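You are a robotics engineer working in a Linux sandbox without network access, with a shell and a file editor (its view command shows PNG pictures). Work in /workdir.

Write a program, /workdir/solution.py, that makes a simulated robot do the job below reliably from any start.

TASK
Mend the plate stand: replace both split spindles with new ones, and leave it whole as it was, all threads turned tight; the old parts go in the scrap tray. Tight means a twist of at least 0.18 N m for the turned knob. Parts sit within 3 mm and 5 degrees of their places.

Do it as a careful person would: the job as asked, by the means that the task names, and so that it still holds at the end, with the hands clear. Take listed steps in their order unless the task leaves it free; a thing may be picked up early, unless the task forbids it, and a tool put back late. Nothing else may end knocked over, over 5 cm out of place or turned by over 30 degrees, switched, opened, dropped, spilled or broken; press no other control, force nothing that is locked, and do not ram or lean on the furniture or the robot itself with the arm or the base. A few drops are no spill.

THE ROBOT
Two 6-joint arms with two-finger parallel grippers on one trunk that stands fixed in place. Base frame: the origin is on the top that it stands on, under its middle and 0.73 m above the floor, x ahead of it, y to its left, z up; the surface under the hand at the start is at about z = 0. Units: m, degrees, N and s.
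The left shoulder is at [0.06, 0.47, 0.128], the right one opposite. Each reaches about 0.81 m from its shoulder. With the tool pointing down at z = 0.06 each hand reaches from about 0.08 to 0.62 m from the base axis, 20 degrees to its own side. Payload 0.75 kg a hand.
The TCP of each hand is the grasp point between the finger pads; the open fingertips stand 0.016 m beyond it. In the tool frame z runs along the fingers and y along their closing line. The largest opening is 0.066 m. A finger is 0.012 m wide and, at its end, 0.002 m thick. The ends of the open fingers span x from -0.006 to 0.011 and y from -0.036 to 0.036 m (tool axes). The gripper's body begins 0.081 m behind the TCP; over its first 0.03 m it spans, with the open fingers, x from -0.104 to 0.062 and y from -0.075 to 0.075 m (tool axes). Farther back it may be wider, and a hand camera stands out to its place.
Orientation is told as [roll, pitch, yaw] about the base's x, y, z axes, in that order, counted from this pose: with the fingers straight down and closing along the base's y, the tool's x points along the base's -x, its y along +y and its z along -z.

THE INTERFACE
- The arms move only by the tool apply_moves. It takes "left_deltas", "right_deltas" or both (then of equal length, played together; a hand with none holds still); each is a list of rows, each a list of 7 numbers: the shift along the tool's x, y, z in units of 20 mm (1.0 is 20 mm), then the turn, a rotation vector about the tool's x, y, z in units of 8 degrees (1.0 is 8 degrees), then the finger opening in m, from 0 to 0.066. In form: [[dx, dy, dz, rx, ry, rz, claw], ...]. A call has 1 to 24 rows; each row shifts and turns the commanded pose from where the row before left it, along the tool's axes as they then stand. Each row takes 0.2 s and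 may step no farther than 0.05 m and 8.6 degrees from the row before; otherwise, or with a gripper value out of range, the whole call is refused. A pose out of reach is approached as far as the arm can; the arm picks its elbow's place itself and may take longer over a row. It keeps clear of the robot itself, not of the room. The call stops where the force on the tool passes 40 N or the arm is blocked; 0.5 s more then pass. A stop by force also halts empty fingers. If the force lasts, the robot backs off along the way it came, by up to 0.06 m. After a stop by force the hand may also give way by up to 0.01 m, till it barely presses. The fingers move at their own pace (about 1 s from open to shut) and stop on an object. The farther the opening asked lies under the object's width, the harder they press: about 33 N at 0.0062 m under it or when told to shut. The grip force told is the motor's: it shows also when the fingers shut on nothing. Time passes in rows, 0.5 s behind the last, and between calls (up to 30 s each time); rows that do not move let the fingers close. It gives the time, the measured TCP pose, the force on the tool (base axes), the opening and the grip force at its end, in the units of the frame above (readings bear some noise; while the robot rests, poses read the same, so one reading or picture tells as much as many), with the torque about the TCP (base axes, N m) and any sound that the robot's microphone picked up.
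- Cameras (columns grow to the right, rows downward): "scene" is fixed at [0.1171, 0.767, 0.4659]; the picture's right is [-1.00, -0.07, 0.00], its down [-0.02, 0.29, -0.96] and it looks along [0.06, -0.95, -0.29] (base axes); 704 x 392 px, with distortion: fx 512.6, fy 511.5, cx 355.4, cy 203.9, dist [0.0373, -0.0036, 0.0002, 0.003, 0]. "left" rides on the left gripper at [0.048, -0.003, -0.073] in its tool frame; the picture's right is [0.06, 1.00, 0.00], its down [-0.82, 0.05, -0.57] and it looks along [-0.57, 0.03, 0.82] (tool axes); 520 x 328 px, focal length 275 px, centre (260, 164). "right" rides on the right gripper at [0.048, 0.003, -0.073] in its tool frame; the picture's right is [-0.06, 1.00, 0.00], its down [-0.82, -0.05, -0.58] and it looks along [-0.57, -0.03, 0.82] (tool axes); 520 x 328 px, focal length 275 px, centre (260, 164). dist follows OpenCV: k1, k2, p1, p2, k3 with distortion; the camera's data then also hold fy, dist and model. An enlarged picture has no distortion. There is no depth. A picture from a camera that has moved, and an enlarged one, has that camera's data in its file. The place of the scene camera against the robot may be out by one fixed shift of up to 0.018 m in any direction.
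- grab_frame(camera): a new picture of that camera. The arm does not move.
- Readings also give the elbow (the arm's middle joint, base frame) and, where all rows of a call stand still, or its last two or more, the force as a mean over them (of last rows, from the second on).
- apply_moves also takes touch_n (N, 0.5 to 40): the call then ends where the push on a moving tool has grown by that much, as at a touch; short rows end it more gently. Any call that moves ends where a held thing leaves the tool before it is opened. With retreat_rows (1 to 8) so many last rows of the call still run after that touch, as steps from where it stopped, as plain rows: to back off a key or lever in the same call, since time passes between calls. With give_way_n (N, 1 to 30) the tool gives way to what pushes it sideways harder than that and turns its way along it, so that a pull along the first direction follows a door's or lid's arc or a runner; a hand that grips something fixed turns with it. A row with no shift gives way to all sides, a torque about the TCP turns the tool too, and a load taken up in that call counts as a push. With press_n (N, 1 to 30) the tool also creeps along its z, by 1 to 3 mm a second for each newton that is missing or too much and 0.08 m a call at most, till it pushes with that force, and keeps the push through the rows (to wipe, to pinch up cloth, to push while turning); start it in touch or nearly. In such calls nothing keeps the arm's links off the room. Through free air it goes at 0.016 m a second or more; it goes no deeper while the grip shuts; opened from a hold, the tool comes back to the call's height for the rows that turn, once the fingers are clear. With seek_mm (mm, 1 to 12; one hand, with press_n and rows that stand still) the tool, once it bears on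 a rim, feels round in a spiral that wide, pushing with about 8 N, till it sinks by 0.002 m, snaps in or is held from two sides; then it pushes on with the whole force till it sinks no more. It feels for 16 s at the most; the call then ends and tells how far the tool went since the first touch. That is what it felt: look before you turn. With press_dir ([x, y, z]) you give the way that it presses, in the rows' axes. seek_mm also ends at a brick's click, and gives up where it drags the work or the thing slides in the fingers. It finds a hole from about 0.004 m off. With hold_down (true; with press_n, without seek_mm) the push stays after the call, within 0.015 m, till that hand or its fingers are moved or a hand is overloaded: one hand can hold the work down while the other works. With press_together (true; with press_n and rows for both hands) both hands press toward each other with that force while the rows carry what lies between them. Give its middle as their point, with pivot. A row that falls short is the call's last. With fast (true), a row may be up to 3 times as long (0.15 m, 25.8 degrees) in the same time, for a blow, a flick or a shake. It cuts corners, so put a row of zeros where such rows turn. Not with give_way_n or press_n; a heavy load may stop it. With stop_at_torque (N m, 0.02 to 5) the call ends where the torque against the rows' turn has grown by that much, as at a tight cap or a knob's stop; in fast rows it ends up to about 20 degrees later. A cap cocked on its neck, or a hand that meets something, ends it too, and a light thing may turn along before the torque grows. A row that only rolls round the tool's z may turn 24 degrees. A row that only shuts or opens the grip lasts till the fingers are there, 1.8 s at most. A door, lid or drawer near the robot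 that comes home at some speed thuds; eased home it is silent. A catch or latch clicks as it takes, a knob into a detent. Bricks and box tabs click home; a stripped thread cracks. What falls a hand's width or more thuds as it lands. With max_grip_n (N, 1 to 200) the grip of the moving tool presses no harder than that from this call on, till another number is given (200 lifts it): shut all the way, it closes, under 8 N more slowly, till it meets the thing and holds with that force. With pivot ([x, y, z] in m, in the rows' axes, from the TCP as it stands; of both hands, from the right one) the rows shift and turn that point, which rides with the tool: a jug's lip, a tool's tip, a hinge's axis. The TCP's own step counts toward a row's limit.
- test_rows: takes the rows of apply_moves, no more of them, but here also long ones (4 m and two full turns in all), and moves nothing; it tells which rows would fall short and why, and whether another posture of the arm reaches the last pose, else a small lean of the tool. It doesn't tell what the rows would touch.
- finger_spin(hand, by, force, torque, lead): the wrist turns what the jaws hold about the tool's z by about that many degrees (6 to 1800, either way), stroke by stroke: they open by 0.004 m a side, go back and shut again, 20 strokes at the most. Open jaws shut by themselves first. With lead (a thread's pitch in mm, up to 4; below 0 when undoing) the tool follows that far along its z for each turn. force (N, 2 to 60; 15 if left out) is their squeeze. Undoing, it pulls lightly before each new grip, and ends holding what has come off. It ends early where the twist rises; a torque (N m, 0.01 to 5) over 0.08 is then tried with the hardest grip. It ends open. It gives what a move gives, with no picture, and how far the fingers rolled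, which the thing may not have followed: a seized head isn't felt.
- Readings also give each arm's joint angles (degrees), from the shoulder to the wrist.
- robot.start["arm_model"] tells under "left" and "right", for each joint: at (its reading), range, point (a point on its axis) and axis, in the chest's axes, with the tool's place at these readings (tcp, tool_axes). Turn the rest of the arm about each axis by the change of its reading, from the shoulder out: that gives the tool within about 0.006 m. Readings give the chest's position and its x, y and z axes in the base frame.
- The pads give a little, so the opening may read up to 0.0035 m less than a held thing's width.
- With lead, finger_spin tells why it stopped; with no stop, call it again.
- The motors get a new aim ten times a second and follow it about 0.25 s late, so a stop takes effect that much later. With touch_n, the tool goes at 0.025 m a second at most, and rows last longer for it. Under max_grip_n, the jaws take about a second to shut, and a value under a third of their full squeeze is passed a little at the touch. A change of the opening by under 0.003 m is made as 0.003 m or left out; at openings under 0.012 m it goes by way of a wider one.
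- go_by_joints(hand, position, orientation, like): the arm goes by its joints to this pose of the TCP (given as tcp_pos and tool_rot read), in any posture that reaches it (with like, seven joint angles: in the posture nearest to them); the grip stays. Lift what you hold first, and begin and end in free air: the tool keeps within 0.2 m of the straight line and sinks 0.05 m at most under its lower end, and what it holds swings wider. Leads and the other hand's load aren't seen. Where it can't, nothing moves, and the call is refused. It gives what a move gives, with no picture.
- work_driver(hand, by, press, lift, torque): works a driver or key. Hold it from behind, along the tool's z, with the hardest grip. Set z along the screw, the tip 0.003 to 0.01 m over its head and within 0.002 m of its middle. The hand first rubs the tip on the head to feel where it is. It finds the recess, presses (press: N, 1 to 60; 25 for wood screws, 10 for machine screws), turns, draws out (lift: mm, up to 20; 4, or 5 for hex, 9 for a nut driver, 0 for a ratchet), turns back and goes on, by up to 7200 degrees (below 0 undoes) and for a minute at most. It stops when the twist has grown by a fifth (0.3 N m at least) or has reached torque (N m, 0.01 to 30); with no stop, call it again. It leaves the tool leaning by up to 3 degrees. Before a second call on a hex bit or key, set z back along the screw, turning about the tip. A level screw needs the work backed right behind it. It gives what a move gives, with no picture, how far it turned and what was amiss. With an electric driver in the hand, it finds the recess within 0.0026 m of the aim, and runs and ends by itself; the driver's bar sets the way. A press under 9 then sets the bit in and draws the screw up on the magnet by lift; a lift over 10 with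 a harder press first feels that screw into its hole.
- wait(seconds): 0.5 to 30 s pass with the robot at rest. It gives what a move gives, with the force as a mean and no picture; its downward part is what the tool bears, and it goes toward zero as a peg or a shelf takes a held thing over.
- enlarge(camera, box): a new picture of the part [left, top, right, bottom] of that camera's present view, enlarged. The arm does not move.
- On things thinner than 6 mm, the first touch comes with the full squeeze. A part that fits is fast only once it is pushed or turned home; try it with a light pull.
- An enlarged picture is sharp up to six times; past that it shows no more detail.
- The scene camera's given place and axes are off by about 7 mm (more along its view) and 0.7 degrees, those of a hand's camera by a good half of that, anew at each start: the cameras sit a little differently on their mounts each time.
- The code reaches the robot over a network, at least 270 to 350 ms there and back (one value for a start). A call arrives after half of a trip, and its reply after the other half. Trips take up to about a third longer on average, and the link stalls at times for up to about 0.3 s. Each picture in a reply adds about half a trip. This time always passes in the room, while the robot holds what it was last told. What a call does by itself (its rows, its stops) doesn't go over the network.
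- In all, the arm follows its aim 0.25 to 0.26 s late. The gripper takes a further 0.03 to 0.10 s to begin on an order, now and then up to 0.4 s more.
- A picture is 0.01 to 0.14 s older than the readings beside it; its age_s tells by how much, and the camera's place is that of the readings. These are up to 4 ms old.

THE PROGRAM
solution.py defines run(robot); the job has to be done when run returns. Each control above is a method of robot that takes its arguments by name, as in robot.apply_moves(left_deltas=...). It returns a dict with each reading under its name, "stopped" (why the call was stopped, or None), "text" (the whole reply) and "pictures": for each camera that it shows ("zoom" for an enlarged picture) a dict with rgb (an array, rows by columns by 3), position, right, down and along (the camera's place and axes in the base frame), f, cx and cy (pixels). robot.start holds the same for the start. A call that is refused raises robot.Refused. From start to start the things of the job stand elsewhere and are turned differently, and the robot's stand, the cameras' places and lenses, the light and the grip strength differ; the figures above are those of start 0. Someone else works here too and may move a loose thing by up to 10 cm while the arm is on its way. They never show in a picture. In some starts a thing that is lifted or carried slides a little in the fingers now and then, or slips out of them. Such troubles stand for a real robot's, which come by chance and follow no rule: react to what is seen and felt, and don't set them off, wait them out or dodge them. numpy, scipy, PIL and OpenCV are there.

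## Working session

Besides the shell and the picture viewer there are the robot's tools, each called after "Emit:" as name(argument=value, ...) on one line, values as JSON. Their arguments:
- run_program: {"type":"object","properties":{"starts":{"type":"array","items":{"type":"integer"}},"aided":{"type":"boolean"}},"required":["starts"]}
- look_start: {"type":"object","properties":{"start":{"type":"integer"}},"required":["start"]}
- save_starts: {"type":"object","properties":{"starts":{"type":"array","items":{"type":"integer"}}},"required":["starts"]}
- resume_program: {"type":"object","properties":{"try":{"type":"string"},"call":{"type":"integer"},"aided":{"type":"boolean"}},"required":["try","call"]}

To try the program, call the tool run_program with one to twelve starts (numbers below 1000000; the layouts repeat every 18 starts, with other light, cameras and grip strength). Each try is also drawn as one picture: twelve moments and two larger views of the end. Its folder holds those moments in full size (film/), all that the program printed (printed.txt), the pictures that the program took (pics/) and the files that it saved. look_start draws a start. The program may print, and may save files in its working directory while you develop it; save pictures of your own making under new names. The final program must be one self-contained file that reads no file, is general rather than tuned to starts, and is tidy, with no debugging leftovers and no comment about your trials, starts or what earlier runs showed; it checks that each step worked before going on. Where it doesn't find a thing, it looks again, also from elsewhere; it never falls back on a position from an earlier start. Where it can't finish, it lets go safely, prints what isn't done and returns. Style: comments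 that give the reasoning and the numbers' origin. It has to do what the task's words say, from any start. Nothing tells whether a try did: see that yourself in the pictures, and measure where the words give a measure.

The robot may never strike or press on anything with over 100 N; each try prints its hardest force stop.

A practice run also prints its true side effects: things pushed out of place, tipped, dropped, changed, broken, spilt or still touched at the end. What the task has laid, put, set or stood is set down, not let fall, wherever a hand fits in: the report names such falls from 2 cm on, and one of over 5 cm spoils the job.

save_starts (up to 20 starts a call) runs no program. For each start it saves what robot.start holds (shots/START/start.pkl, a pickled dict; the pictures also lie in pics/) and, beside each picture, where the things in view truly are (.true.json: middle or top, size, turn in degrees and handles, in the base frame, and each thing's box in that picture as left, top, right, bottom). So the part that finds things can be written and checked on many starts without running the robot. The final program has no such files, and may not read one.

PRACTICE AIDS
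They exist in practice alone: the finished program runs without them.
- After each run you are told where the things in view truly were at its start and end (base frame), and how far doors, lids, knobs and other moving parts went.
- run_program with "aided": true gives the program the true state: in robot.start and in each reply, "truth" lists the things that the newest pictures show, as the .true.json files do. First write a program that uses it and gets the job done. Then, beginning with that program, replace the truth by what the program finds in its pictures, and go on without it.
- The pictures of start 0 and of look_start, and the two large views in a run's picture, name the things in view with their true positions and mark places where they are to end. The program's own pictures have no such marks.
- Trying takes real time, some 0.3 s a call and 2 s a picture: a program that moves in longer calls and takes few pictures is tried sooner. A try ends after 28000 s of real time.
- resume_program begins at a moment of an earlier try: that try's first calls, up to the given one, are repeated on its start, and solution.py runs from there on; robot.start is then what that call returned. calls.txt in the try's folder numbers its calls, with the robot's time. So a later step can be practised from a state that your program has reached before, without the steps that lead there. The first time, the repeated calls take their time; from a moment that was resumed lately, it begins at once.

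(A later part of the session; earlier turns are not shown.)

```bash
cd /workdir/dev/src; cat e_arm.py
```

```text
# ------------------------------------------------------------------- an arm

OPEN = 0.066
# Balls (x, y, z, r in mm, tool frame) that cover a finger, y from its pad, and the gripper's body.
FINGER_BALLS = np.array([(1, 2, 13, 3.5), (6, 2, 13, 3.5), (-2, 4, 3, 5.5), (7, 4, 3, 5.5), (-5, 7, -9, 7.5), (8, 7, -9, 7.5),
                         (-7, 11, -23, 10), (9, 11, -23, 10), (-8, 14, -42, 16), (14, 14, -42, 16), (6, 12, -62, 26)])
BODY_BALLS = np.array([(x, y, -104, 24) for x in (-82, -50, -18, 12, 40) for y in (-52, -17, 17, 52)]
                      + [(48, 0, -80, 14), (-70, 0, -140, 35), (0, 0, -150, 48), (0, 0, -200, 45)])


def camera_pose(picture):
    axes = np.column_stack([picture["right"], picture["down"], picture["along"]])
    return pose(picture["position"], Rotation.from_matrix(axes).as_matrix())


class Lag:
    """How far each joint rests from its command: an offset, a sag with the links' weight, and friction
    against the way it last moved. Learnt as the arm moves, from values seen on small test steps."""
    SCATTER = np.array([0.09, 0.11, 0.13, 0.1, 0.15, 0.14]) * DEG      # the joints stick and slip by this much

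    def __init__(self):
        self.mean = np.array([(0, 0, 0.28), (0, -0.14, 0.5), (0, -0.17, 0.48), (0, 0, 0.15), (0, 0, 0.2), (0, 0, 0.3)]) * DEG
        self.P = np.tile(np.diag([0.5, 0.1, 0.12])**2, (6, 1, 1)) * DEG**2

    @staticmethod
    def terms(q, way):
        return np.column_stack([np.ones(6), weight_torque(q), way])

    def __call__(self, q, way):
        return (self.terms(q, way) * self.mean).sum(1)

    def learn(self, q, way, lag, travel):
        """Returns the offsets found: by so much the command is not where it was believed to be."""
        self.P[:, 0, 0] += (0.01 * travel)**2 + (0.02 * DEG)**2
        h = self.terms(q, way)
        Ph = np.einsum("jab,jb->ja", self.P, h)
        gain = Ph / ((h * Ph).sum(1) + self.SCATTER**2)[:, None] * abs(way)[:, None]
        self.mean += gain * (lag - self(q, way))[:, None]
        self.P -= gain[:, :, None] * Ph[:, None, :]
        offsets, self.mean[:, 0] = self.mean[:, 0].copy(), 0
        return offsets

    def forget_offsets(self):
        self.P[:, 0, 0] += (0.5 * DEG)**2


class Arm:
    """Moves one hand to true poses. It plans in the joints, where friction and sag can be undone."""

    def __init__(self, world, name):
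        self.world, self.robot, self.name = world, world.robot, name
        side = 1 if name == "left" else -1
        self.shoulder = pose((0.06, 0.47 * side, 0.128))
        # Joint ranges with a margin. The first joint meets the trunk at 78 degrees inwards, and the
        # elbow is kept well off straight, where its angle can't be told from the tool's pose.
        swing = (-76.5, 65) if side > 0 else (-65, 76.5)
        self.limits = np.array([swing, (-40, 67), (28, 165), (-170, 170), (12, 123), (-170, 170)]).T * DEG
        self.base = Frame(world.filter, None, self.shoulder, spread(4, 1))
        self.joints = Joints(world.filter, self.base)
        self.tool = Frame(world.filter, self.joints, np.eye(4), np.zeros(6))    # what the model misses here
        self.lag = Lag()
        self.held, self.grip, self.calibrated = None, OPEN, False
        self.read(self.robot.start)
        mount = inv(self.reading) @ camera_pose(self.robot.start["pictures"][name])
        self.camera = Frame(world.filter, self.tool, mount, MOUNT)
        self.anchor()

    @property
    def T(self):
        return self.tool.T

    @property
    def q_true(self):
        return self.joints.true(self.q)

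    def read(self, reply):
        def value(key):
            return np.array(reply[f"{self.name}_{key}"])
        R = Rotation.from_euler("xyz", value("tool_rot"), degrees=True).as_matrix() @ DOWN
        self.reading = pose(value("tcp_pos"), R)
        self.gap, self.squeeze = float(value("finger_gap")), float(value("grip_force"))
        self.force, self.torque = value("ft_force"), value("ft_torque")
        self.q = inverse(inv(self.shoulder) @ self.reading, UPPER + FORE - 1e-6)
        # What the arm's model misses (0.7 mm, 0.3 degrees) changes as the joints move, over some 15 degrees.
        kept = np.exp(-np.linalg.norm(self.q - self.joints.q) / (15 * DEG))
        P, k = self.world.filter.P, self.tool.k
        P[k, :] *= kept
        P[:, k] *= kept
        self.tool.local = between(np.eye(4), self.tool.local, kept)
        self.tool.loosen(spread(0.7, 0.3) * np.sqrt(1 - kept**2))
        self.joints.q = self.q

    def solve(self, T):
        """The true joint angles for a true tool pose."""
        return inverse(inv(self.base.T) @ T @ inv(self.tool.local))

    def slack(self, q):
        """How far true joint angles keep from their limits; below zero out of reach."""
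        read = q - self.joints.local[:6]
        return np.nan_to_num(np.minimum(read - self.limits[0], self.limits[1] - read).min(-1), nan=-1)

    def balls(self, q, gap, load=()):
        """World balls (..., n, 4) that cover the arm at true joint angles `q`, with `load` in its hand."""
        fingers = [(FINGER_BALLS * MM + [0, gap / 2, 0, 0]) * [1, side, 1, 1] for side in (-1, 1)]
        hand = np.vstack([*fingers, BODY_BALLS * MM, np.reshape(load, (-1, 4))])
        elbow, wrist, _, _, D, _ = chain(q)
        points = wrist[..., None, :] + (hand[:, :3] + HAND * Z) @ np.swapaxes(D, -1, -2)
        links = [elbow * t for t in (0.6, 0.8, 1)] + [elbow + (wrist - elbow) * t for t in (0.2, 0.4, 0.6, 0.8)]
        points = apply(self.base.T, np.concatenate([points, np.stack(links, -2)], -2))
        radii = np.r_[hand[:, 3], [0.045] * len(links)]
        return np.concatenate([points, np.broadcast_to(radii[:, None], points.shape[:-1] + (1,))], -1)

    def load(self, thing=None, grasp=None):
        """The balls of a thing held with `grasp` (its pose in the tool's frame); by default of what is held."""
        if thing is None:
            if self.held is None:
                return ()
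            thing, grasp = self.held, self.held.local
        balls = thing.balls()
        return np.column_stack([apply(grasp, balls[:, :3]), balls[:, 3]])

    def send(self, rows, **options):
        """Returns whether all rows ran."""
        for i in range(0, len(rows), 24):
            try:
                reply = self.robot.apply_moves(**{f"{self.name}_deltas": rows[i:i + 24]}, **options)
            except self.robot.Refused as refusal:
                self.anchor()
                raise Trouble(f"a move of the {self.name} hand was refused: {refusal}") from refusal
            ran = not reply["stopped"] and "short" not in reply["text"]
            self.world.read(reply)
            if not ran:
                self.anchor()
            self.world.check_grips()
            if not ran:
                return False
        return True

    def rows_to(self, command):
        """The rows that take the command to new joint angles: one, unless that would pass a row's limits."""
        A, B, self.command = forward(self.command), forward(command), command
        count = int(np.max(np.divide(apart(A, B), (0.048, 8.4 * DEG)))) + 1
        poses = np.array([between(A, B, k / count) for k in range(count + 1)])
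        return [np.r_[step[:3, 3] / 0.02, rotvec(step[:3, :3]) / (8 * DEG), self.grip].tolist()
                for step in inv(poses[:-1]) @ poses[1:]]

    def play(self, path, touching=False, **options):
        """Send joint readings to pass through, one a row, each with the lag added that it will meet.
        While `touching` something, the joints' lag tells of the push and is not learnt from.
        Returns whether all rows ran."""
        start, rows, way = self.q, [], np.zeros(6)
        for q in path:
            moves = abs(q - self.aim) > 0.03 * DEG
            way, self.aim = np.where(moves, np.sign(q - self.aim), way), np.where(moves, q, self.aim)
            rows += self.rows_to(self.aim + self.lag(self.aim, way))
        self.resting = False
        if not self.send(rows, **options):
            return False
        if not touching:
            self.command = self.command - self.lag.learn(self.q, way, self.command - self.q, np.linalg.norm(self.q - start))
            self.aim = self.q
        return True

    def anchor(self):
        """At the start and after a stop, the command is only known from the readings."""
        self.aim, self.command, self.resting = self.q, self.q + self.lag(self.q, np.zeros(6)), True
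        self.lag.forget_offsets()

    def legs(self, corners, step):
        """Joint readings along straight joint-space legs, close enough for one row each."""
        path = []
        for a, b in zip(corners, corners[1:]):
            fine = [forward(q) for q in np.linspace(a, b, 9)]
            size = np.max([apart(A, B) for A, B in zip(fine, fine[1:])], 0) * 8
            path += list(np.linspace(a, b, int(max(size[0] / step, size[1] / (5.5 * DEG))) + 2)[1:])
        return [self.joints.reading(q) for q in path]

    def line(self, T, step=0.02, **options):
        """Move the tool straight to a true pose."""
        start = self.T
        distance, turned = apart(start, T)
        count = int(max(distance / step, turned / (5.5 * DEG))) + 1
        path = self.solve(np.array([between(start, T, t) for t in np.arange(1, count + 1) / count]))
        if self.slack(path).min() < -1.5 * DEG:
            raise Trouble(f"the {self.name} hand cannot reach that far")
        return self.play([self.joints.reading(q) for q in path], **options)

    def settle(self, T, tolerance=0.6 * MM, points=((0, 0, 0),), tries=8):
        """Creep up on a true pose until the `points` (tool frame) are within the tolerance; height counts
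        half. Each joint that moves scatters anew, so only those are moved that are worth it."""
        for attempt in range(tries + 1):
            A, at = self.joints.jacobian()[:, self.joints.k][:, :6], apply(self.T, points)
            weight = np.array([1, 1, 0.5]) / np.sqrt(len(at))
            J = np.vstack([(A[:3] + np.cross(A[3:].T, p).T) * weight[:, None] for p in at] + [0.04 * A[3:]])
            miss = np.r_[((apply(T, points) - at) * weight).ravel(), 0.04 * rotvec(T[:3, :3] @ self.T[:3, :3].T)]
            if np.linalg.norm(miss) < tolerance or attempt == tries:
                return np.linalg.norm(miss)
            options = []
            for used in map(np.array, itertools.islice(itertools.product((False, True), repeat=6), 1, None)):
                step = np.zeros(6)
                step[used] = np.linalg.lstsq(J[:, used], miss, rcond=None)[0]
                options.append((((miss - J @ step)**2).sum() + 0.5 * ((J * Lag.SCATTER * used)**2).sum(), step))
            self.play([self.q + min(options, key=lambda o: o[0])[1]])

    def rest(self, grip=None):
        """Put the command in the middle of the joints' friction; at its edge the arm creeps by up to
        0.5 mm a second. Then open or shut the fingers, if asked."""
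        if self.resting and grip in (None, self.grip):
            return
        self.aim, rows = self.q, self.rows_to(self.q + self.lag(self.q, np.zeros(6)))
        if grip is not None:
            self.grip = grip
            rows.append([0, 0, 0, 0, 0, 0, grip])
        self.send(rows)
        self.resting = True

    def roll(self, by, step=23 * DEG, **options):
        """Turn the last joint alone; rows that only roll may take 24 degrees."""
        count = int(abs(by) / step) + 1
        self.command = self.command + [0, 0, 0, 0, 0, by]
        ran = self.send([[0, 0, 0, 0, 0, by / count / (8 * DEG), self.grip]] * count, **options)
        self.aim = self.q
        return ran

    def room(self, T, gap, load=(), ignore=()):
        """For true tool poses, the room in m around the fingers, and around the rest of the arm; for that
        also 8 mm count for each degree that the joints keep from their limits. Below zero a pose is barred."""
        q, n = self.solve(T).reshape(-1, 6), 2 * len(FINGER_BALLS)
        room = np.repeat(self.slack(q)[:, None] * 8 * MM / DEG, 2, 1)
        able = np.flatnonzero(room[:, 1] > 0)
        for some in np.array_split(able, len(able) // 400 + 1) if len(able) else ():
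            each = self.world.clearance(self, q[some], gap, load, ignore)
            room[some] = np.column_stack([each[:, :n].min(1), np.minimum(room[some, 1], each[:, n:].min(1))])
        return room.reshape(T.shape[:-2] + (2,))

    def travel(self, T, margin=0.025):
        """Go round everything that is known to a true pose."""
        goal = self.solve(T)
        if self.slack(goal) < -1.5 * DEG:
            raise Trouble(f"the {self.name} hand cannot reach that place")
        path = [self.q] + self.legs(self.route(goal, margin), 0.03 if self.held else 0.038)
        if not self.play(path[1:]) and apart(self.T, T)[0] > 0.015:
            reached = np.linalg.norm(np.array(path) - self.q, axis=1).argmin()
            self.play(self.legs([self.q_true, self.joints.true(path[max(0, reached - 3)])], 0.02))
            raise Trouble(f"the {self.name} arm was held up on its way")

    def withdraw(self):
        """Take the hand out of the way, high up in front of its own shoulder."""
        side = np.sign(self.shoulder[1, 3])
        places = np.array([tool_pose((x, side * y, 0.34), 0) for x in (0.3, 0.25) for y in (0.44, 0.4)])
        if min(apart(self.T, T)[0] for T in places) > 0.04:
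            self.travel(places[np.minimum(self.room(places, OPEN, self.load()).min(1), 0.06).argmax()])

    def route(self, goal, margin):
        """Corners of a free path in the joints: two random trees grow together, then shortcuts are taken."""
        start, rng, load, gap = self.q_true, self.world.rng, self.load(), max(self.gap, self.grip)
        weights = np.array([0.5, 0.5, 0.4, 0.2, 0.25, 0.12])          # about m of travel per rad
        ends = np.array([start, goal])
        room = self.world.clearance(self, ends, gap, load).min(1)

        def free(a, b):
            q = np.linspace(a, b, int(np.linalg.norm((a - b) * weights) / 0.012) + 2)
            # Close to its two ends a path need be no freer than they are.
            away = np.linalg.norm((q[:, None] - ends) * weights, axis=2)
            need = np.minimum(margin, (room - 0.002 + 0.15 * away).min(1))
            return (self.world.clearance(self, q, gap, load).min(1) >= need).all()

        path, trees = [start, goal], ([[start]], [[goal]])
        for attempt in itertools.count():
            if attempt == 0 and free(start, goal):
                return path
            if attempt > 600:
                raise Trouble(f"no free way for the {self.name} arm")
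            mine, other = trees[attempt % 2], trees[1 - attempt % 2]
            branch = mine[rng.integers(len(mine))]
            q = branch[-1] + rng.normal(size=6) * rng.uniform(0.02, 0.1) / weights + [0, -0.1, -0.05, 0, 0, 0]
            q = np.clip(q, *(self.limits + self.joints.local[:6]))
            if free(branch[-1], q):
                mine.append(branch + [q])
                nearest = min(other, key=lambda b: np.linalg.norm((b[-1] - q) * weights))
                if free(q, nearest[-1]):
                    path = (mine[-1] + nearest[::-1])[::-1 if attempt % 2 else 1]
                    break
        for _ in range(40):
            s = np.sort(rng.uniform(0, len(path) - 1, 2))
            i, j = s.astype(int)
            a, b = (path[k] + (t - k) * (path[k + 1] - path[k]) for k, t in zip((i, j), s))
            if i < j and free(a, b):
                path = path[:i + 1] + [a, b] + path[j + 1:]
        corners = [start]
        while len(path) > 1:
            path = path[next((k for k in range(len(path) - 1, 1, -1) if free(path[0], path[k])), 1):]
            corners.append(path[0])
        return corners
```

```bash
cd /workdir/dev/src; cat f_world.py
```

```text
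# ---------------------------------------------------------------- the world

ON_TABLE = np.array([1, 1, 0, 0, 0, 1])             # a thing that stands on the table can only slide and turn
NUDGED = spread(0.7, 0.3) * ON_TABLE                # what a touch may do to a light thing on the table
SHIFTED = spread((1, 0.3, 1), (0.7, 3, 0.7))        # and to a thing in the fingers, in the tool's axes
SEATED = spread(0.4, 0.3)                           # the play of a part in its place
WALLS = 0.585                                       # a wall may stand this far to the side, just past a shoulder
GOOD, POOR = 0.4, 0.24                              # scores that bear a pose out, and that speak against it


def seat_at(x, z):
    """A place in the stand's front row."""
    return pose(np.array([x, ROW_Y, z]) * MM)


class World:
    """The robot, its cameras and the things."""

    def __init__(self, robot):
        self.robot, self.filter, self.rng = robot, Filter(), np.random.default_rng(0)
        self.arms = [Arm(self, name) for name in ("left", "right")]
        self.scene = Frame(self.filter, None, camera_pose(robot.start["pictures"]["scene"]), spread(10, 1))
        self.things, self.tables, self.overviews = [], {}, 0
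        self.floor = 0.27               # until the tall things have been found, all below their tops counts as taken
        self.stand = self.add("plate stand", STAND)
        self.rail = self.add("top rail", RAIL, self.stand, seat_at(0, RAIL_Z))
        self.knobs = [self.add("knob", KNOB, self.stand, seat_at(x, KNOB_Z)) for x in POST_X]
        self.row = [self.add("old spindle", SPINDLE, self.stand, seat_at(x, SEAT_Z)) for x in HOLE_X]
        self.tray, self.block = self.add("scrap tray", TRAY), self.add("spindle block", BLOCK)
        self.spares = [self.add("new spindle", SPINDLE, self.block, pose(np.array(p) * MM)) for p in SPARE_PLACES]
        self.leaflet = self.add("leaflet", LEAFLET)
        self.tally = np.zeros((len(self.row), 2))       # dark and sound wood seen on each spindle of the row
        # The robot's own fixtures as balls: the arms' pedestals, and a pole that leans back from the origin.
        self.fixtures = np.array([(0.06, y, z, 0.11 - z / 4) for y in (-0.47, 0.47) for z in (0, 0.06, 0.12)]
                                 + [(0, 0, 0.01, 0.045)] + [(-0.35 * z, 0, z, 0.025) for z in np.arange(0.03, 0.7, 0.03)])

    def add(self, name, shape, parent=None, place=None):
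        thing = Thing(self.filter, name, **shape)
        self.things.append(thing)
        if parent:
            thing.put(parent, place, SEATED)
            thing.placed = True
        else:
            thing.lost = (0.25, 0, 0), 0.52, np.pi      # anywhere that the arms can get to
        return thing

    @property
    def loose(self):
        """The things that stand on the table or are in a hand."""
        return [t for t in self.things if not isinstance(t.parent, Thing)]

    @property
    def known(self):
        return [t for thing in self.loose if thing.placed for t in self.riders(thing)]

    def riders(self, thing):
        """The thing and all that stands on it."""
        return [thing] + [t for t in self.things if t.parent is thing and t.placed]

    def other(self, arm):
        return self.arms[1 - self.arms.index(arm)]

    def read(self, reply):
        for arm in self.arms:
            arm.read(reply)

    def check_grips(self):
        for arm in self.arms:
            if arm.held and arm.gap < 0.004:
                thing, arm.held = arm.held, None
                thing.attach(None)
                # A part that had not yet left its seat may have sunk back into it.
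                thing.placed = min(t.distance(thing.marks()).min() for t in (self.stand, self.block)) < 1 * MM
                thing.loosen(spread((1, 1, 8), 1))
                thing.lost, thing.fallen = self.around(thing, 0.25), True
                raise Slipped(f"the {thing.name} slipped out of the {arm.name} hand")

    @staticmethod
    def around(thing, reach=0.15):
        """Where to search for a thing that somebody may have moved by 0.1 m. One that isn't round is
        taken to have turned by less than a quarter turn, so that the rail's ends are not mixed up."""
        return thing.lost or ((*thing.middle[:2], yaw_of(thing.T)), reach, np.pi / (2 if len(thing.boxes) else 1))

    def clearance(self, arm, q, gap, load=(), ignore=()):
        """The room around each of the arm's balls at the true joint angles `q`."""
        balls = arm.balls(q, gap, load)
        points, radii = balls[..., :3], balls[..., 3]
        room = points[..., 2] + 2 * MM                  # fingertips may brush the table
        room -= self.floor * (np.linalg.norm(points - arm.base.p, axis=-1) > 0.25)
        room = np.minimum(room, WALLS - abs(points[..., 1]))
        low, high = points.reshape(-1, 3).min(0) - 0.15, points.reshape(-1, 3).max(0) + 0.15
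        for thing in self.known:
            if thing is not arm.held and thing not in ignore:
                corners = apply(thing.T, thing.corners())
                near = ((points > corners.min(0) - 0.1) & (points < corners.max(0) + 0.1)).all(-1)
                room[near] = np.minimum(room[near], thing.distance(points[near]))
        other = self.other(arm)
        obstacles = np.vstack([self.fixtures, other.balls(other.q_true, other.gap) + [0, 0, 0, 0.015]])
        for ball in obstacles[((obstacles[:, :3] > low) & (obstacles[:, :3] < high)).all(1)]:
            room = np.minimum(room, np.linalg.norm(points - ball[:3], axis=-1) - ball[3])
        return room - radii

    # ---- looking

    def view(self, arm=None, picture=None):
        """A picture from an arm's camera or else the scene camera, taken with both arms at rest."""
        name = arm.name if arm else "scene"
        if picture is None:
            for each in self.arms:
                each.rest()
            picture = self.robot.grab_frame(camera=name)["pictures"][name]
        view = View(picture, arm.camera if arm else self.scene)
        view.balls = np.vstack([self.fixtures] + [a.balls(a.q_true, a.gap) for a in self.arms if a is not arm])
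        if arm:
            if not arm.calibrated and self.overviews <= 4:  # a finger may have stood before something dark
                arm.calibrated = calibrate_camera(view, arm.tool, arm.gap, self.rng) > 0.5
                LOG('calibrated', arm.name, arm.calibrated, arm.camera.local[:3, 3] * 1000)
                view.T = arm.camera.T
            view.mask_fingers(arm.T, arm.gap)
        view.table = self.tables[name] = view.table_colour(self.known, self.tables.get(name))
        return view

    def fit(self, view, things):
        if things:
            fit_edges(view, [t for thing in things for t in self.riders(thing)], self.known, self.rng)

    def judge(self, view, thing):
        """How well the picture bears out a thing's pose; NaN if too little of it should show."""
        points, fits = view.agreement(self.riders(thing), self.known)
        whole = view.visible(apply(thing.T, thing.core), set(self.known) - {thing}).mean() > 0.7
        if len(fits) < (20 if whole else 45):
            return np.nan
        score = fits.sum() / (len(fits) + 5)
        if thing is self.rail:                          # only its end faces tell how far along it lies
            ends = fits[abs(apply(inv(thing.T), points)[:, 0]) > thing.hi[0] - 1e-4]
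            return min(score, ends.mean() + 0.15) if len(ends) >= 8 else np.nan if thing.lost else score
        # The tray's edges are rounded, and those of a spindle on the table blur into its gloss and shadow.
        return score * (1.4 if thing is self.tray or thing.thin and not thing.parent else 1)

    def examine(self, view):
        """Refine all that is known from a picture. What doesn't show where it should is left out of that,
        and other poses are tried for it."""
        for thing in (self.tray, self.leaflet):         # their shapes are too rough to bear on the cameras
            thing.loosen(NUDGED)
        before, trusted = self.filter.save(), [t for t in self.loose if t.placed and not t.lost]
        self.fit(view, trusted)
        doubtful = [t for t in self.loose if t.lost or t.placed and self.judge(view, t) < GOOD]
        if set(doubtful) & set(trusted):
            self.filter.restore(before)
            self.fit(view, [t for t in trusted if t not in doubtful])
        for thing in doubtful:
            if thing.parent and thing.parent is view.camera.parent:
                # A hand's own camera sees what it holds end-on, where a wrong guess may fit best.
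                before = self.filter.save()
                self.fit(view, [thing])
                if self.judge(view, thing) < POOR:
                    self.filter.restore(before)
            else:
                self.reconsider(view, thing)
        for counts, spindle in zip(self.tally, self.row):
            if spindle.parent is self.stand and not self.stand.lost and view.table is not None:
                counts += view.paints_on(spindle, self.known)[:, [DARK, WOOD]].sum(0)

    def trials(self, view, thing):
        """Fit a thing from several guesses. Gives a score and the filter's state for each."""
        before, placed, results = self.filter.save(), thing.placed, []
        others = [t for t in self.known if t not in self.riders(thing)]

        def attempt(bonus):
            self.fit(view, [thing])
            score = self.judge(view, thing)
            if bonus == 0:                              # a pose from the search must have the paint too
                paints = np.concatenate([view.paints_on(t, others)[:, t.paint] for t in self.riders(thing)])
                score *= min(1, paints.sum() / (0.65 * len(paints) + 0.5))
            if score == score and not (bonus < 0 and thing.marks()[:, 2].min() < -3 * MM):
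                results.append((score + bonus, score, self.filter.save()))
            self.filter.restore(before)

        thing.placed = True
        if placed:
            attempt(0.02 if thing.lost else 0.08)
            for times in (2, 5):
                if thing.parent:
                    thing.loosen(times * SHIFTED, thing.parent.T)
                else:
                    thing.loosen(times * spread(2, 1) * ON_TABLE)
                attempt(0.02)
            if thing.fallen:                            # it may lie on something, or lean on it
                thing.loosen(spread(8, 6))
                attempt(-0.04)
        if not thing.parent and view.table is not None and (thing.lost or max(results, default=[1])[0] < GOOD + 0.08):
            for T, rest in search(view, self.riders(thing), others, *self.around(thing), self.rng):
                thing.put(view.camera, inv(view.camera.T) @ T, spread(5, 3))
                thing.attach(None)
                thing.lay(rest)
                attempt(0)
        thing.placed = placed
        return [result[1:] for result in sorted(results, key=lambda r: -r[0])]

    def reconsider(self, view, thing):
        """Take the best of the trials. A new place on the table counts once a second picture bears it
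        out; till then it is kept apart from all else that is known."""
        before, marks = self.filter.save(), thing.marks()
        trials = self.trials(view, thing)
        if not trials:
            return
        score, state = trials[0]
        self.filter.restore(state)
        T, jump = thing.T, np.linalg.norm(thing.marks()[:, None] - marks, axis=2).min(1).max()
        same = thing.parent or thing.placed and jump < (0.07 if thing.lost else 0.02)
        LOG('reconsider', thing.name, bool(thing.lost), np.array([t[0] for t in trials]), jump)
        if same and score > (GOOD if thing.lost and not thing.parent else POOR):
            thing.lost = None
            return
        self.filter.restore(before)
        if score > GOOD or np.isfinite(self.judge(view, thing)):
            thing.lost = self.around(thing)
        if score > GOOD:
            thing.put(None, T, spread(15, 4) * ON_TABLE)
            thing.placed = True

    def look(self, arm=None, *needed):
        """Take a picture in. The `needed` things, or what they stand on, must turn out to be in place."""
        view = self.view(arm)
        self.examine(view)
        for thing in needed:
            if thing.lost or isinstance(thing.parent, Thing) and thing.parent.lost:
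                raise Trouble(f"the {thing.name} is not where it was")
        return view

    def vantages(self, arm, targets, distance, elevation, count):
        """Free tool poses from which the arm's camera faces one of the targets, within the given ranges
        of distance (m) and elevation (degrees). Each comes with an empty view from there."""
        n, rng, other = 12000, self.rng, self.other(arm)
        bearing = turn(2, rng.uniform(-np.pi, np.pi, n)) @ turn(1, -rng.uniform(*elevation, n) * DEG)
        # The target goes above the picture's middle, where the fingers leave most free.
        R = (bearing @ turn(1, -np.pi / 2) @ turn(2, rng.uniform(-np.pi, np.pi, n))
             @ turn(1, rng.normal(0, 8 * DEG, n)) @ turn(0, rng.uniform(-21 * DEG, 0, n)))
        cameras = pose(rng.choice(targets, n) + bearing[..., 0] * rng.uniform(*distance, (n, 1)), R)
        tools = cameras @ inv(arm.camera.local)
        free = np.flatnonzero(arm.slack(arm.solve(tools)) > 3 * DEG)[:10 * count]
        free = free[arm.room(tools[free], arm.grip, arm.load()).min(1) > 0.025][:count]
        view = View(dict(rgb=np.zeros((328, 520, 3), np.uint8), f=275, cx=260, cy=164), arm.camera)
        view.mask_fingers(arm.T, arm.grip)
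        view.balls = np.vstack([self.fixtures, other.balls(other.q_true, other.gap)])
        for k in free:
            view.T = cameras[k]
            yield tools[k], view

    def overlook(self, arm, targets, farthest):
        """Look down on as many of the targets as will go into one picture, from above all that stands."""
        self.other(arm).withdraw()
        arm.rest(0 if arm.held else OPEN)
        known, top = self.known, []
        for T, view in self.vantages(arm, targets, (0.3, farthest), (45, 90), 250):
            near = np.linalg.norm(targets - view.T[:3, 3], axis=1) < farthest + 0.05
            top.append(((view.visible(targets, []) & near).mean() - (T[2, 3] < 0.26), T, view.T))
        if not top:
            raise Trouble(f"the {arm.name} hand finds no place to look from")
        top = sorted(top, key=lambda o: -o[0])[:25]
        scores = []
        for score, T, view.T in top:
            scores.append(score + view.visible(targets, known).mean())
        arm.travel(top[np.argmax(scores)][1])
        self.overviews += 1
        return self.look(arm)

    def seek(self):
        """Look about, from one place after another, until nothing is lost. The errors of the arms
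        and cameras are known well enough after two such looks with each hand."""
        spots = np.mgrid[-28:78:2, -52:53:2, 2:3].reshape(3, -1).T * 0.01
        unseen, hands = np.ones(len(spots)), [arm for arm in self.arms if not arm.held]
        for attempt in range(12):
            lost = [t for t in self.loose if t.lost and not t.parent]
            if self.overviews >= 4 and not lost:
                break
            targets = []
            for thing in lost:
                centre, reach, _ = thing.lost
                interest = unseen * np.exp(-((spots[:, :2] - centre[:2])**2).sum(1) / (0.6 * reach)**2)
                targets.append(self.rng.choice(spots, 25 if thing.placed else 60, p=interest / interest.sum()))
            for thing in [t for t in (*lost, self.stand) if t.placed]:      # the stand tells where the camera is
                around = self.rng.choice(thing.marks(), 80 if thing.lost else 30)
                targets.append(around + unit(around - thing.middle) * 0.005)
            small = any(not len(t.boxes) for t in lost)
            view = self.overlook(hands[attempt % len(hands)], np.vstack(targets), 0.4 if small else 0.6)
            unseen[view.visible(spots, self.known)] *= 0.3
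            if attempt % 4 == 0:
                self.look()
        self.leaflet.lost = None                        # it is only to be kept clear of, as far as it was seen

    def first_look(self):
        """Take in the pictures that come with the start."""
        pictures = self.robot.start["pictures"]
        for arm in self.arms:
            self.view(arm, pictures[arm.name])
        self.examine(self.view(picture=pictures["scene"]))

    def check_found(self):
        for thing in (self.stand, self.block, self.tray):
            if thing.lost:
                raise Trouble(f"the {thing.name} was not found")
        self.floor = 0
```

```bash
cd /workdir/dev/src; sed -n 1,330p g_job.py
```

```text
# ------------------------------------------------------------------ the job

def grasps(height, tilts, depth=3, offset=2):
    """Tool poses in a thing's frame, closing along its y on the point `height` mm up its z, which lies
    `depth` mm beyond the TCP. The pads' middle is 2 mm along the tool's x from the TCP."""
    return tool_pose(height * MM * Z, 0, np.array(tilts) * DEG) @ pose((-offset * MM, 0, -depth * MM))


class Handling:
    """How a part is taken: its width there, its equal poses, the holds on it and a liking for each
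    (in m of room). Steep holds are liked best, as they leave most room and a clear view."""

    def __init__(self, width, twins, holds):
        self.width, self.twins, self.holds = width, twins, np.concatenate(holds)
        self.gap = width + 0.016                        # 8 mm a side to come down with
        self.liking = -angle(self.holds[:, :3, 2], -Z) * 3 * MM


BOTH_WAYS = flat(0, 0, np.array([0, np.pi]))
KNOB_GRASP = grasps(20, [0], offset=0)              # on the axis, or turning it would swing the stand round
TURNING = Handling(0.029, spins(np.eye(4)), [KNOB_GRASP])
RIGHTING = Handling(0.029, spins(np.eye(4)), [KNOB_GRASP, grasps(20, [-55, -45, -35, 35, 45, 55], depth=6)])
RAIL_HOLDS = Handling(0.026, np.eye(4)[None], [way @ grasps(17, range(-45, 46, 5)) for way in BOTH_WAYS])
STANDING = Handling(0.013, spins(np.eye(4)), [grasps(128, range(-85, 86, 5))])
# A spindle on the table can be taken at either end, with the very fingertips.
FALLEN = Handling(0.013, spins(np.array([np.eye(4), pose(148 * MM * Z, turn(0, np.pi))]), 2),
                  [grasps(128, [*range(-85, -34, 5), *range(35, 86, 5)], depth=12, offset=3.5)])
# The thread, found by trial: 1 mm a turn, and it lets go of a knob 6 mm above the rail.
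PITCH, THREAD, STROKE = 1 * MM, 6 * MM, 270 * DEG
TIGHT = 0.18                                        # N m, from the task


class Job:
    def __init__(self, world):
        self.world, self.arms, self.stand = world, world.arms, world.stand
        self.sights = []                # the lines of sight from which the present part has been watched
        self.slid = np.eye(4)           # how far the stand has been slid, in its own frame
        self.laid = set()               # the spindles that have been let go in the tray
        self.holes = []                 # the places in the row that hold split spindles

    # ---- planning

    def merit(self, arm, tools, gap, ignore=()):
        """How well the arm can work at these tool poses and come down to them, in m of room; -1 if not at
        all. A stretched elbow or wrist turns the motors' scatter into millimetres, so it counts against."""
        q, least = np.nan_to_num(arm.solve(tools)), np.array([1.5, 4]) * MM
        room = arm.room(tools, gap, ignore=ignore)
        free = (room > least).all(-1)
        room[free] = np.minimum(room[free], arm.room(raised(tools[free], 0.06), gap, ignore=ignore))
        stretch = np.maximum(0, 80 - q[..., 2] / DEG)**2 / 400 + np.maximum(0, 35 - q[..., 4] / DEG)**2 / 200
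        return np.where((room > least).all(-1), np.minimum(room, (0.008, 0.025)) @ (0.7, 0.35) - stretch * MM, -1)

    def handling(self, thing, T):
        if thing is self.world.rail:
            return RAIL_HOLDS
        if thing in self.world.knobs:
            return TURNING if T[2, 2] > 0.7 else RIGHTING
        return STANDING if T[2, 2] > 0.7 else FALLEN

    def choose(self, thing, T, goals, liking=0):
        """The score, arm, twin and hold that do best both on the thing at the pose T and at one of the
        goals, each of which may come with a liking. The score is below -0.5 if nothing will do."""
        how, options = self.handling(thing, T), []
        for arm in self.arms:
            here = self.merit(arm, T @ how.twins @ how.holds[:, None], how.gap, [thing])
            there, able = np.full(len(here), -1.0), here.max(1) > -1
            there[able] = (self.merit(arm, goals @ how.holds[able, None], how.gap, [thing]) + liking).max(1)
            score = np.minimum(here.max(1), there) + 0.15 * (here.max(1) + there) + how.liking
            k = score.argmax()
            options.append((score[k], arm, how.twins[here[k].argmax()], how.holds[k]))
        return max(options, key=lambda o: o[0])

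    def merits_held(self, arm, goals):
        return self.merit(arm, goals @ inv(arm.held.local), arm.gap + 0.016, [arm.held])

    def best_goal(self, arm, goals, liking=0):
        """Of equal goals for what the arm holds, the one that suits it best."""
        score = self.merits_held(arm, goals) + liking
        if score.max() < -0.5:
            raise Trouble(f"the {arm.name} hand cannot take the {arm.held.name} where it has to go")
        return goals[score.argmax()]

    def elbow_room(self, thing, poses):
        """How far a thing on the table would be from all else at each of the poses."""
        world, cell = self.world, 0.005
        grid = np.mgrid[-30:150, -120:120, 3:4].reshape(3, -1).T * cell
        room = np.min([np.linalg.norm(grid - ball[:3], axis=1) - ball[3] for ball in world.fixtures if ball[2] < 0.1]
                      + [other.distance(grid, solid=True) for other in world.known
                         if other is not thing and other.parent is None], 0).reshape(180, 240)
        spots = np.round((thing.footprint() @ np.swapaxes(poses[:, :2, :3], 1, 2) + poses[:, None, :2, 3]) / cell).astype(int)
        return room[np.clip(spots[..., 0] + 30, 0, 179), np.clip(spots[..., 1] + 120, 0, 239)].min(1)

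    def free_places(self, thing, arm=None, rest=None):
        """Places in front of the robot to set a part down, with a liking for those well clear and near.
        If an arm holds the part, only those within its reach."""
        x, y, yaw = self.world.rng.uniform((0.1, -0.38, -np.pi), (0.38, 0.38, np.pi), (4000, 3)).T
        poses = flat(x, y, yaw) @ (thing.rests[0] if rest is None else rest)
        if arm:
            poses = poses[arm.slack(arm.solve(poses @ inv(thing.local))) > 2 * DEG]
        room = self.elbow_room(thing, poses)
        liking = 0.25 * np.minimum(room, 0.075) - 0.02 * np.linalg.norm(poses[:, :2, 3] - thing.p[:2], axis=1)
        keep = np.argsort(-liking if arm else -np.minimum(room, 0.025), kind="stable")[:400]
        keep = keep[room[keep] > 0.012]
        return poses[keep], liking[keep]

    # ---- handling

    def approach(self, arm, thing, grasp, gap):
        """Come down on a thing with open fingers, looking twice on the way."""
        arm.rest(gap)
        arm.travel(raised(thing.T @ grasp, 0.06))
        self.world.look(arm, thing)
        arm.line(raised(thing.T @ grasp, 0.034))
        self.world.look(arm, thing)
        arm.line(thing.T @ grasp, step=0.008)
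        arm.settle(thing.T @ grasp, 0.9 * MM, tries=4)

    def close_on(self, arm, thing, width):
        arm.rest(0)
        if not width - 0.0055 < arm.gap < width + 0.002:            # the pads give by up to 3.5 mm
            raise Trouble(f"the fingers missed the {thing.name}")

    def take_up(self, arm, thing):
        """Lift what the fingers have closed on, clear of any tenon or stud."""
        under = thing.parent
        thing.attach(arm.tool)
        arm.held = thing
        thing.loosen(spread(1, 1.5), arm.T)
        arm.line(raised(arm.T, 0.045 if thing is self.world.rail else 0.03), step=0.006)
        if under:
            under.loosen(NUDGED)

    def fetch(self, thing, goals, liking=0, relay=True):
        """Pick a thing up so that it can be taken to one of the goals. Returns the arm that has it.
        If no one hold will do, or a knob lies on its side, it goes by way of a place on the table."""
        for arm in self.arms:
            if arm.held is thing and not thing.lost and self.merits_held(arm, goals).max() > -0.5:
                return arm
        for arm in self.arms:
            if arm.held:
                self.set_down(arm)
            arm.withdraw()
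        if thing.lost:
            raise Trouble(f"the {thing.name} is not to be found")
        how, (score, arm, twin, hold) = self.handling(thing, thing.T), self.choose(thing, thing.T, goals, liking)
        if relay and (score < -0.5 or how is RIGHTING):
            places = np.array([T for T in self.free_places(thing)[0][:60] if self.choose(thing, T, goals)[0] > 0]).reshape(-1, 4, 4)
            if len(places):
                self.set_down(self.fetch(thing, places, relay=False), places)
                return self.fetch(thing, goals, liking, relay=False)
        if score < -0.5:
            raise Trouble(f"no hand can take the {thing.name} where it has to go")
        thing.attach(thing.parent, twin)
        self.approach(arm, thing, hold, how.gap)
        self.close_on(arm, thing, how.width)
        self.take_up(arm, thing)
        return arm

    def carry(self, arm, goal, height, *needed):
        """Bring what the arm holds to `height` above the goal, and see how it lies in the fingers."""
        arm.travel(raised(goal, height) @ inv(arm.held.local))
        arm.held.loosen(SHIFTED, arm.T)
        self.world.look(arm, *needed)

    def release(self, arm, parent, local, sigma):
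        thing, arm.held = arm.held, None
        thing.put(parent, local, sigma)
        thing.lost, thing.fallen = None, False
        arm.rest(arm.gap + 0.016)
        arm.line(raised(arm.T, 0.045), step=0.012)

    def set_down(self, arm, places=None):
        """Put what the arm holds on a free part of the table, or on one of the given places. A spindle
        that is held too steeply to be laid flat is let go as low as the hand gets."""
        thing, liking = arm.held, 0
        if places is None:
            rests = [lying(6.5, 74, slope) for slope in (0, 15, 30, 45)] if len(thing.rests) == 1 and thing.lathes else [None]
            for rest in rests:
                places, liking = self.free_places(thing, arm, rest)
                if self.merits_held(arm, places).max(initial=-1) > -0.5:
                    break
            else:
                raise Trouble(f"no room on the table for the {thing.name}")
        goal = self.best_goal(arm, places, liking)
        self.carry(arm, goal, 0.04)
        if self.elbow_room(thing, goal[None])[0] < 0.004:
            raise Trouble(f"the place for the {thing.name} has been taken")
        arm.line(raised(goal, 3 * MM) @ inv(thing.local), step=0.01)
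        arm.line(raised(goal, -2 * MM) @ inv(thing.local), step=0.003, touching=True)
        place = flat(0, 0, yaw_of(thing.T)) @ thing.rests[0]
        place[:2, 3] = thing.p[:2]
        self.release(arm, None, place, spread(2, 1) * ON_TABLE)
        self.world.look(arm, thing)

    def watch(self, arm, spots, anew=False):
        """Look at what the arm holds and the `spots` where it is to enter: from the side with the other
        hand's camera, then with its own. Best is a clear view along the fingers' closing line, about which
        the thing may have swung. Another side is taken if asked, or if the pictures don't bear it out."""
        world, other, thing = self.world, self.world.other(arm), arm.held
        ring = (spots[:, None, None] + turn(2, np.arange(6))[:, None, :, 0] * 0.008 + np.outer((2 * MM, 0.012), Z)).reshape(-1, 3)
        for _ in range(3):
            if anew or not self.sights:
                other.rest(OPEN)
                options, target = [], spots.mean(0) + 0.015 * Z
                points, rest = np.vstack([ring, apply(thing.T, thing.core)]), set(world.known) - {thing}
                for T, view in world.vantages(other, [target], (0.14, 0.36), (8, 60), 200):
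                    sight, distance = unit(target - view.T[:3, 3]), np.linalg.norm(target - view.T[:3, 3])
                    near, far = np.split(view.visible(points, rest), [len(ring)])
                    score = 2.5 * near.mean() + far.mean() + 0.8 * abs(sight @ arm.T[:3, 1]) - 1.5 * distance - 0.5 * abs(sight[2])
                    options.append((score - sum(0.7 * max(0, sight @ old)**4 for old in self.sights), T, sight, near.mean()))
                if options:
                    _, T, sight, near = max(options, key=lambda o: o[0])
                    LOG('vantage', len(options), near, sight, abs(sight @ arm.T[:3, 1]))
                    self.sights.append(sight)
                    other.travel(T)
            thing.loosen(SHIFTED, arm.T)
            score = world.judge(world.look(other if self.sights else None, self.stand), thing)
            LOG('side', score)
            world.look(arm, self.stand)
            if score > GOOD:
                return
            anew = True
        if thing.lost:
            raise Trouble(f"it cannot be made out how the {thing.name} lies in the fingers")

    def fit_on(self, arm, seat, entry, mates, depth=0):
        """Lower what the arm holds until its `mates` (points in its frame) have gone into or over theirs,
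        which they meet `entry` above the seat (a pose on the stand), then push it on down to `depth`.
        A landing scatters by about 1 mm and the fits take 1.4 mm, so it may need a few."""
        thing, bias = arm.held, np.zeros(3)
        points = np.r_[mates, mates, [(thing.lo + thing.hi) / 2]]

        def over(height, aside=0 * Z, yaw=0):
            return pose(height * Z - bias + aside) @ self.stand.T @ seat @ flat(0, 0, yaw) @ inv(thing.local)

        def offsets():
            return apply(thing.T, mates) - apply(self.stand.T @ seat, mates)

        def watch(anew=False):
            self.watch(arm, apply(self.stand.T @ seat, mates + entry * Z), anew)

        self.sights = []
        self.carry(arm, self.stand.T @ seat, entry + 0.025, self.stand)
        for attempt in range(9):
            if arm.room(over(entry), arm.gap, ignore=[thing]).min() < -2 * MM:
                raise Trouble(f"the {thing.name} has swung too far in the fingers")
            arm.line(over(entry + 6 * MM))
            watch(attempt in (2, 4, 7))
            # After three misses the pictures may mislead a little, so points around are tried as well.
            aside = turn(2, 2.4 * attempt) @ X * MM * (attempt > 2)
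            arm.settle(over(entry + 2.5 * MM, aside), 0.6 * MM, apply(thing.local, points))
            before = offsets()
            arm.line(over(entry - 1 * MM, aside), touching=True)
            bias[:2] += 0.3 * (offsets() - before).mean(0)[:2]
            LOG('land', attempt, before.ravel() * 1000, offsets().ravel() * 1000)
            arm.line(over(entry - 5.5 * MM, aside), step=0.002, touching=True)
            self.stand.loosen(NUDGED)
            LOG('down', offsets().ravel() * 1000)
            if offsets()[:, 2].max() < entry - 2.5 * MM:        # the hand sank; did the thing, or only swing?
                watch()
                LOG('seen', offsets().ravel() * 1000)
                if offsets()[:, 2].max() < entry - 2.5 * MM and np.linalg.norm(offsets()[:, :2], axis=1).max() < 4 * MM:
                    break
            arm.line(raised(arm.T, 8 * MM), touching=True)
        else:
            raise Trouble(f"the {thing.name} does not go into its place")
        bias[:], stuck = 0, False
        for attempt in range(12):
            height = offsets()[:, 2].max()
            if height < depth + 2 * MM:
                return
            if stuck:                                           # on a ledge: rub it to and fro across the middle
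                for k, side in itertools.product(range(3), (1, -1)):
                    across = turn(2, (attempt / 2 + k) * np.pi / 3) @ X * 2 * MM * side
                    arm.line(over(max(height - 3 * MM, depth), across, 0.6 * DEG * side * (k > 0)), touching=True)
            arm.line(over(max(height - 7 * MM, depth - 1.5 * MM)), step=0.003, touching=True)
            self.stand.loosen(NUDGED)
            watch()
            stuck = offsets()[:, 2].max() > height - 2.5 * MM
            LOG('push', offsets().ravel() * 1000, stuck)
        raise Trouble(f"the {thing.name} does not go all the way down")

    # ---- the stand

    def knob_slack(self, stand, end):
        """For each arm, how far its joints keep from their limits straight above a knob, for a stack of
        poses of the stand."""
        p = (stand @ seat_at(POST_X[end], KNOB_Z) @ KNOB_GRASP[0])[..., :3, 3]
        return np.array([np.min([arm.slack(arm.solve(tool_pose(p + h * Z, heading(p - arm.base.p)))) for h in (0, 0.06)], 0)
                         for arm in self.arms])

    def slide_stand(self, goal):
        """Draw the stand along by its back rail, at the end that has farther to go."""
        stand, start = self.stand, self.stand.T
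        along = flat(np.linspace(-110, 110, 11) * MM, 45.2 * MM, 0)
        holds = (along[:, None, None] @ BOTH_WAYS[:, None] @ grasps(110, range(-30, 31, 10))).reshape(-1, 4, 4)
        way = np.linalg.norm((goal @ holds - start @ holds)[:, :3, 3], axis=1)
        liking = 0.02 * way / way.max() - 0.005 * angle(holds[:, :3, 2], -Z)
        options = []
        for arm in self.arms:
            arm.withdraw()
        for arm in self.arms:
            ends = np.minimum(self.merit(arm, start @ holds, 0.04), self.merit(arm, goal @ holds, 0.04, self.world.riders(stand)))
            ends[abs(arm.solve(start @ holds) - arm.solve(goal @ holds))[:, 5] > np.pi] = -1        # the wrist would wrap
            options.append(((ends + liking).max(), arm, holds[(ends + liking).argmax()]))
        score, arm, grasp = max(options, key=lambda o: o[0])
        if score < -0.5:
            raise Trouble("no hand can slide the plate stand")
        self.approach(arm, stand, grasp, 0.04)
        self.close_on(arm, stand, 0.024)
        arm.line(raised(goal @ grasp, 1 * MM), step=0.005, touching=True)
        arm.rest(0.044)
        stand.put(None, goal, spread(6, 3) * ON_TABLE)
        arm.line(raised(arm.T, 0.06))
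        self.world.look(arm)
        self.world.seek()
        self.slid = self.slid @ inv(start) @ stand.T

    def bring_in_reach(self):
        """A knob close to the trunk can't be turned from straight above. Then slide the stand, as
        little as will do."""
        for _ in range(4):
            stand = self.stand.T
            if all(self.knob_slack(stand, end).max() > 0.8 * DEG for end in (0, 1)):
                return
            x, y, yaw = self.world.rng.normal(size=(3, 8000)) * [[0.04], [0.025], [12 * DEG]]
            poses = flat(stand[0, 3] + x, stand[1, 3] + y, yaw_of(stand) + yaw)
            slack = np.min([self.knob_slack(poses, end).max(0) for end in (0, 1)], 0)
```

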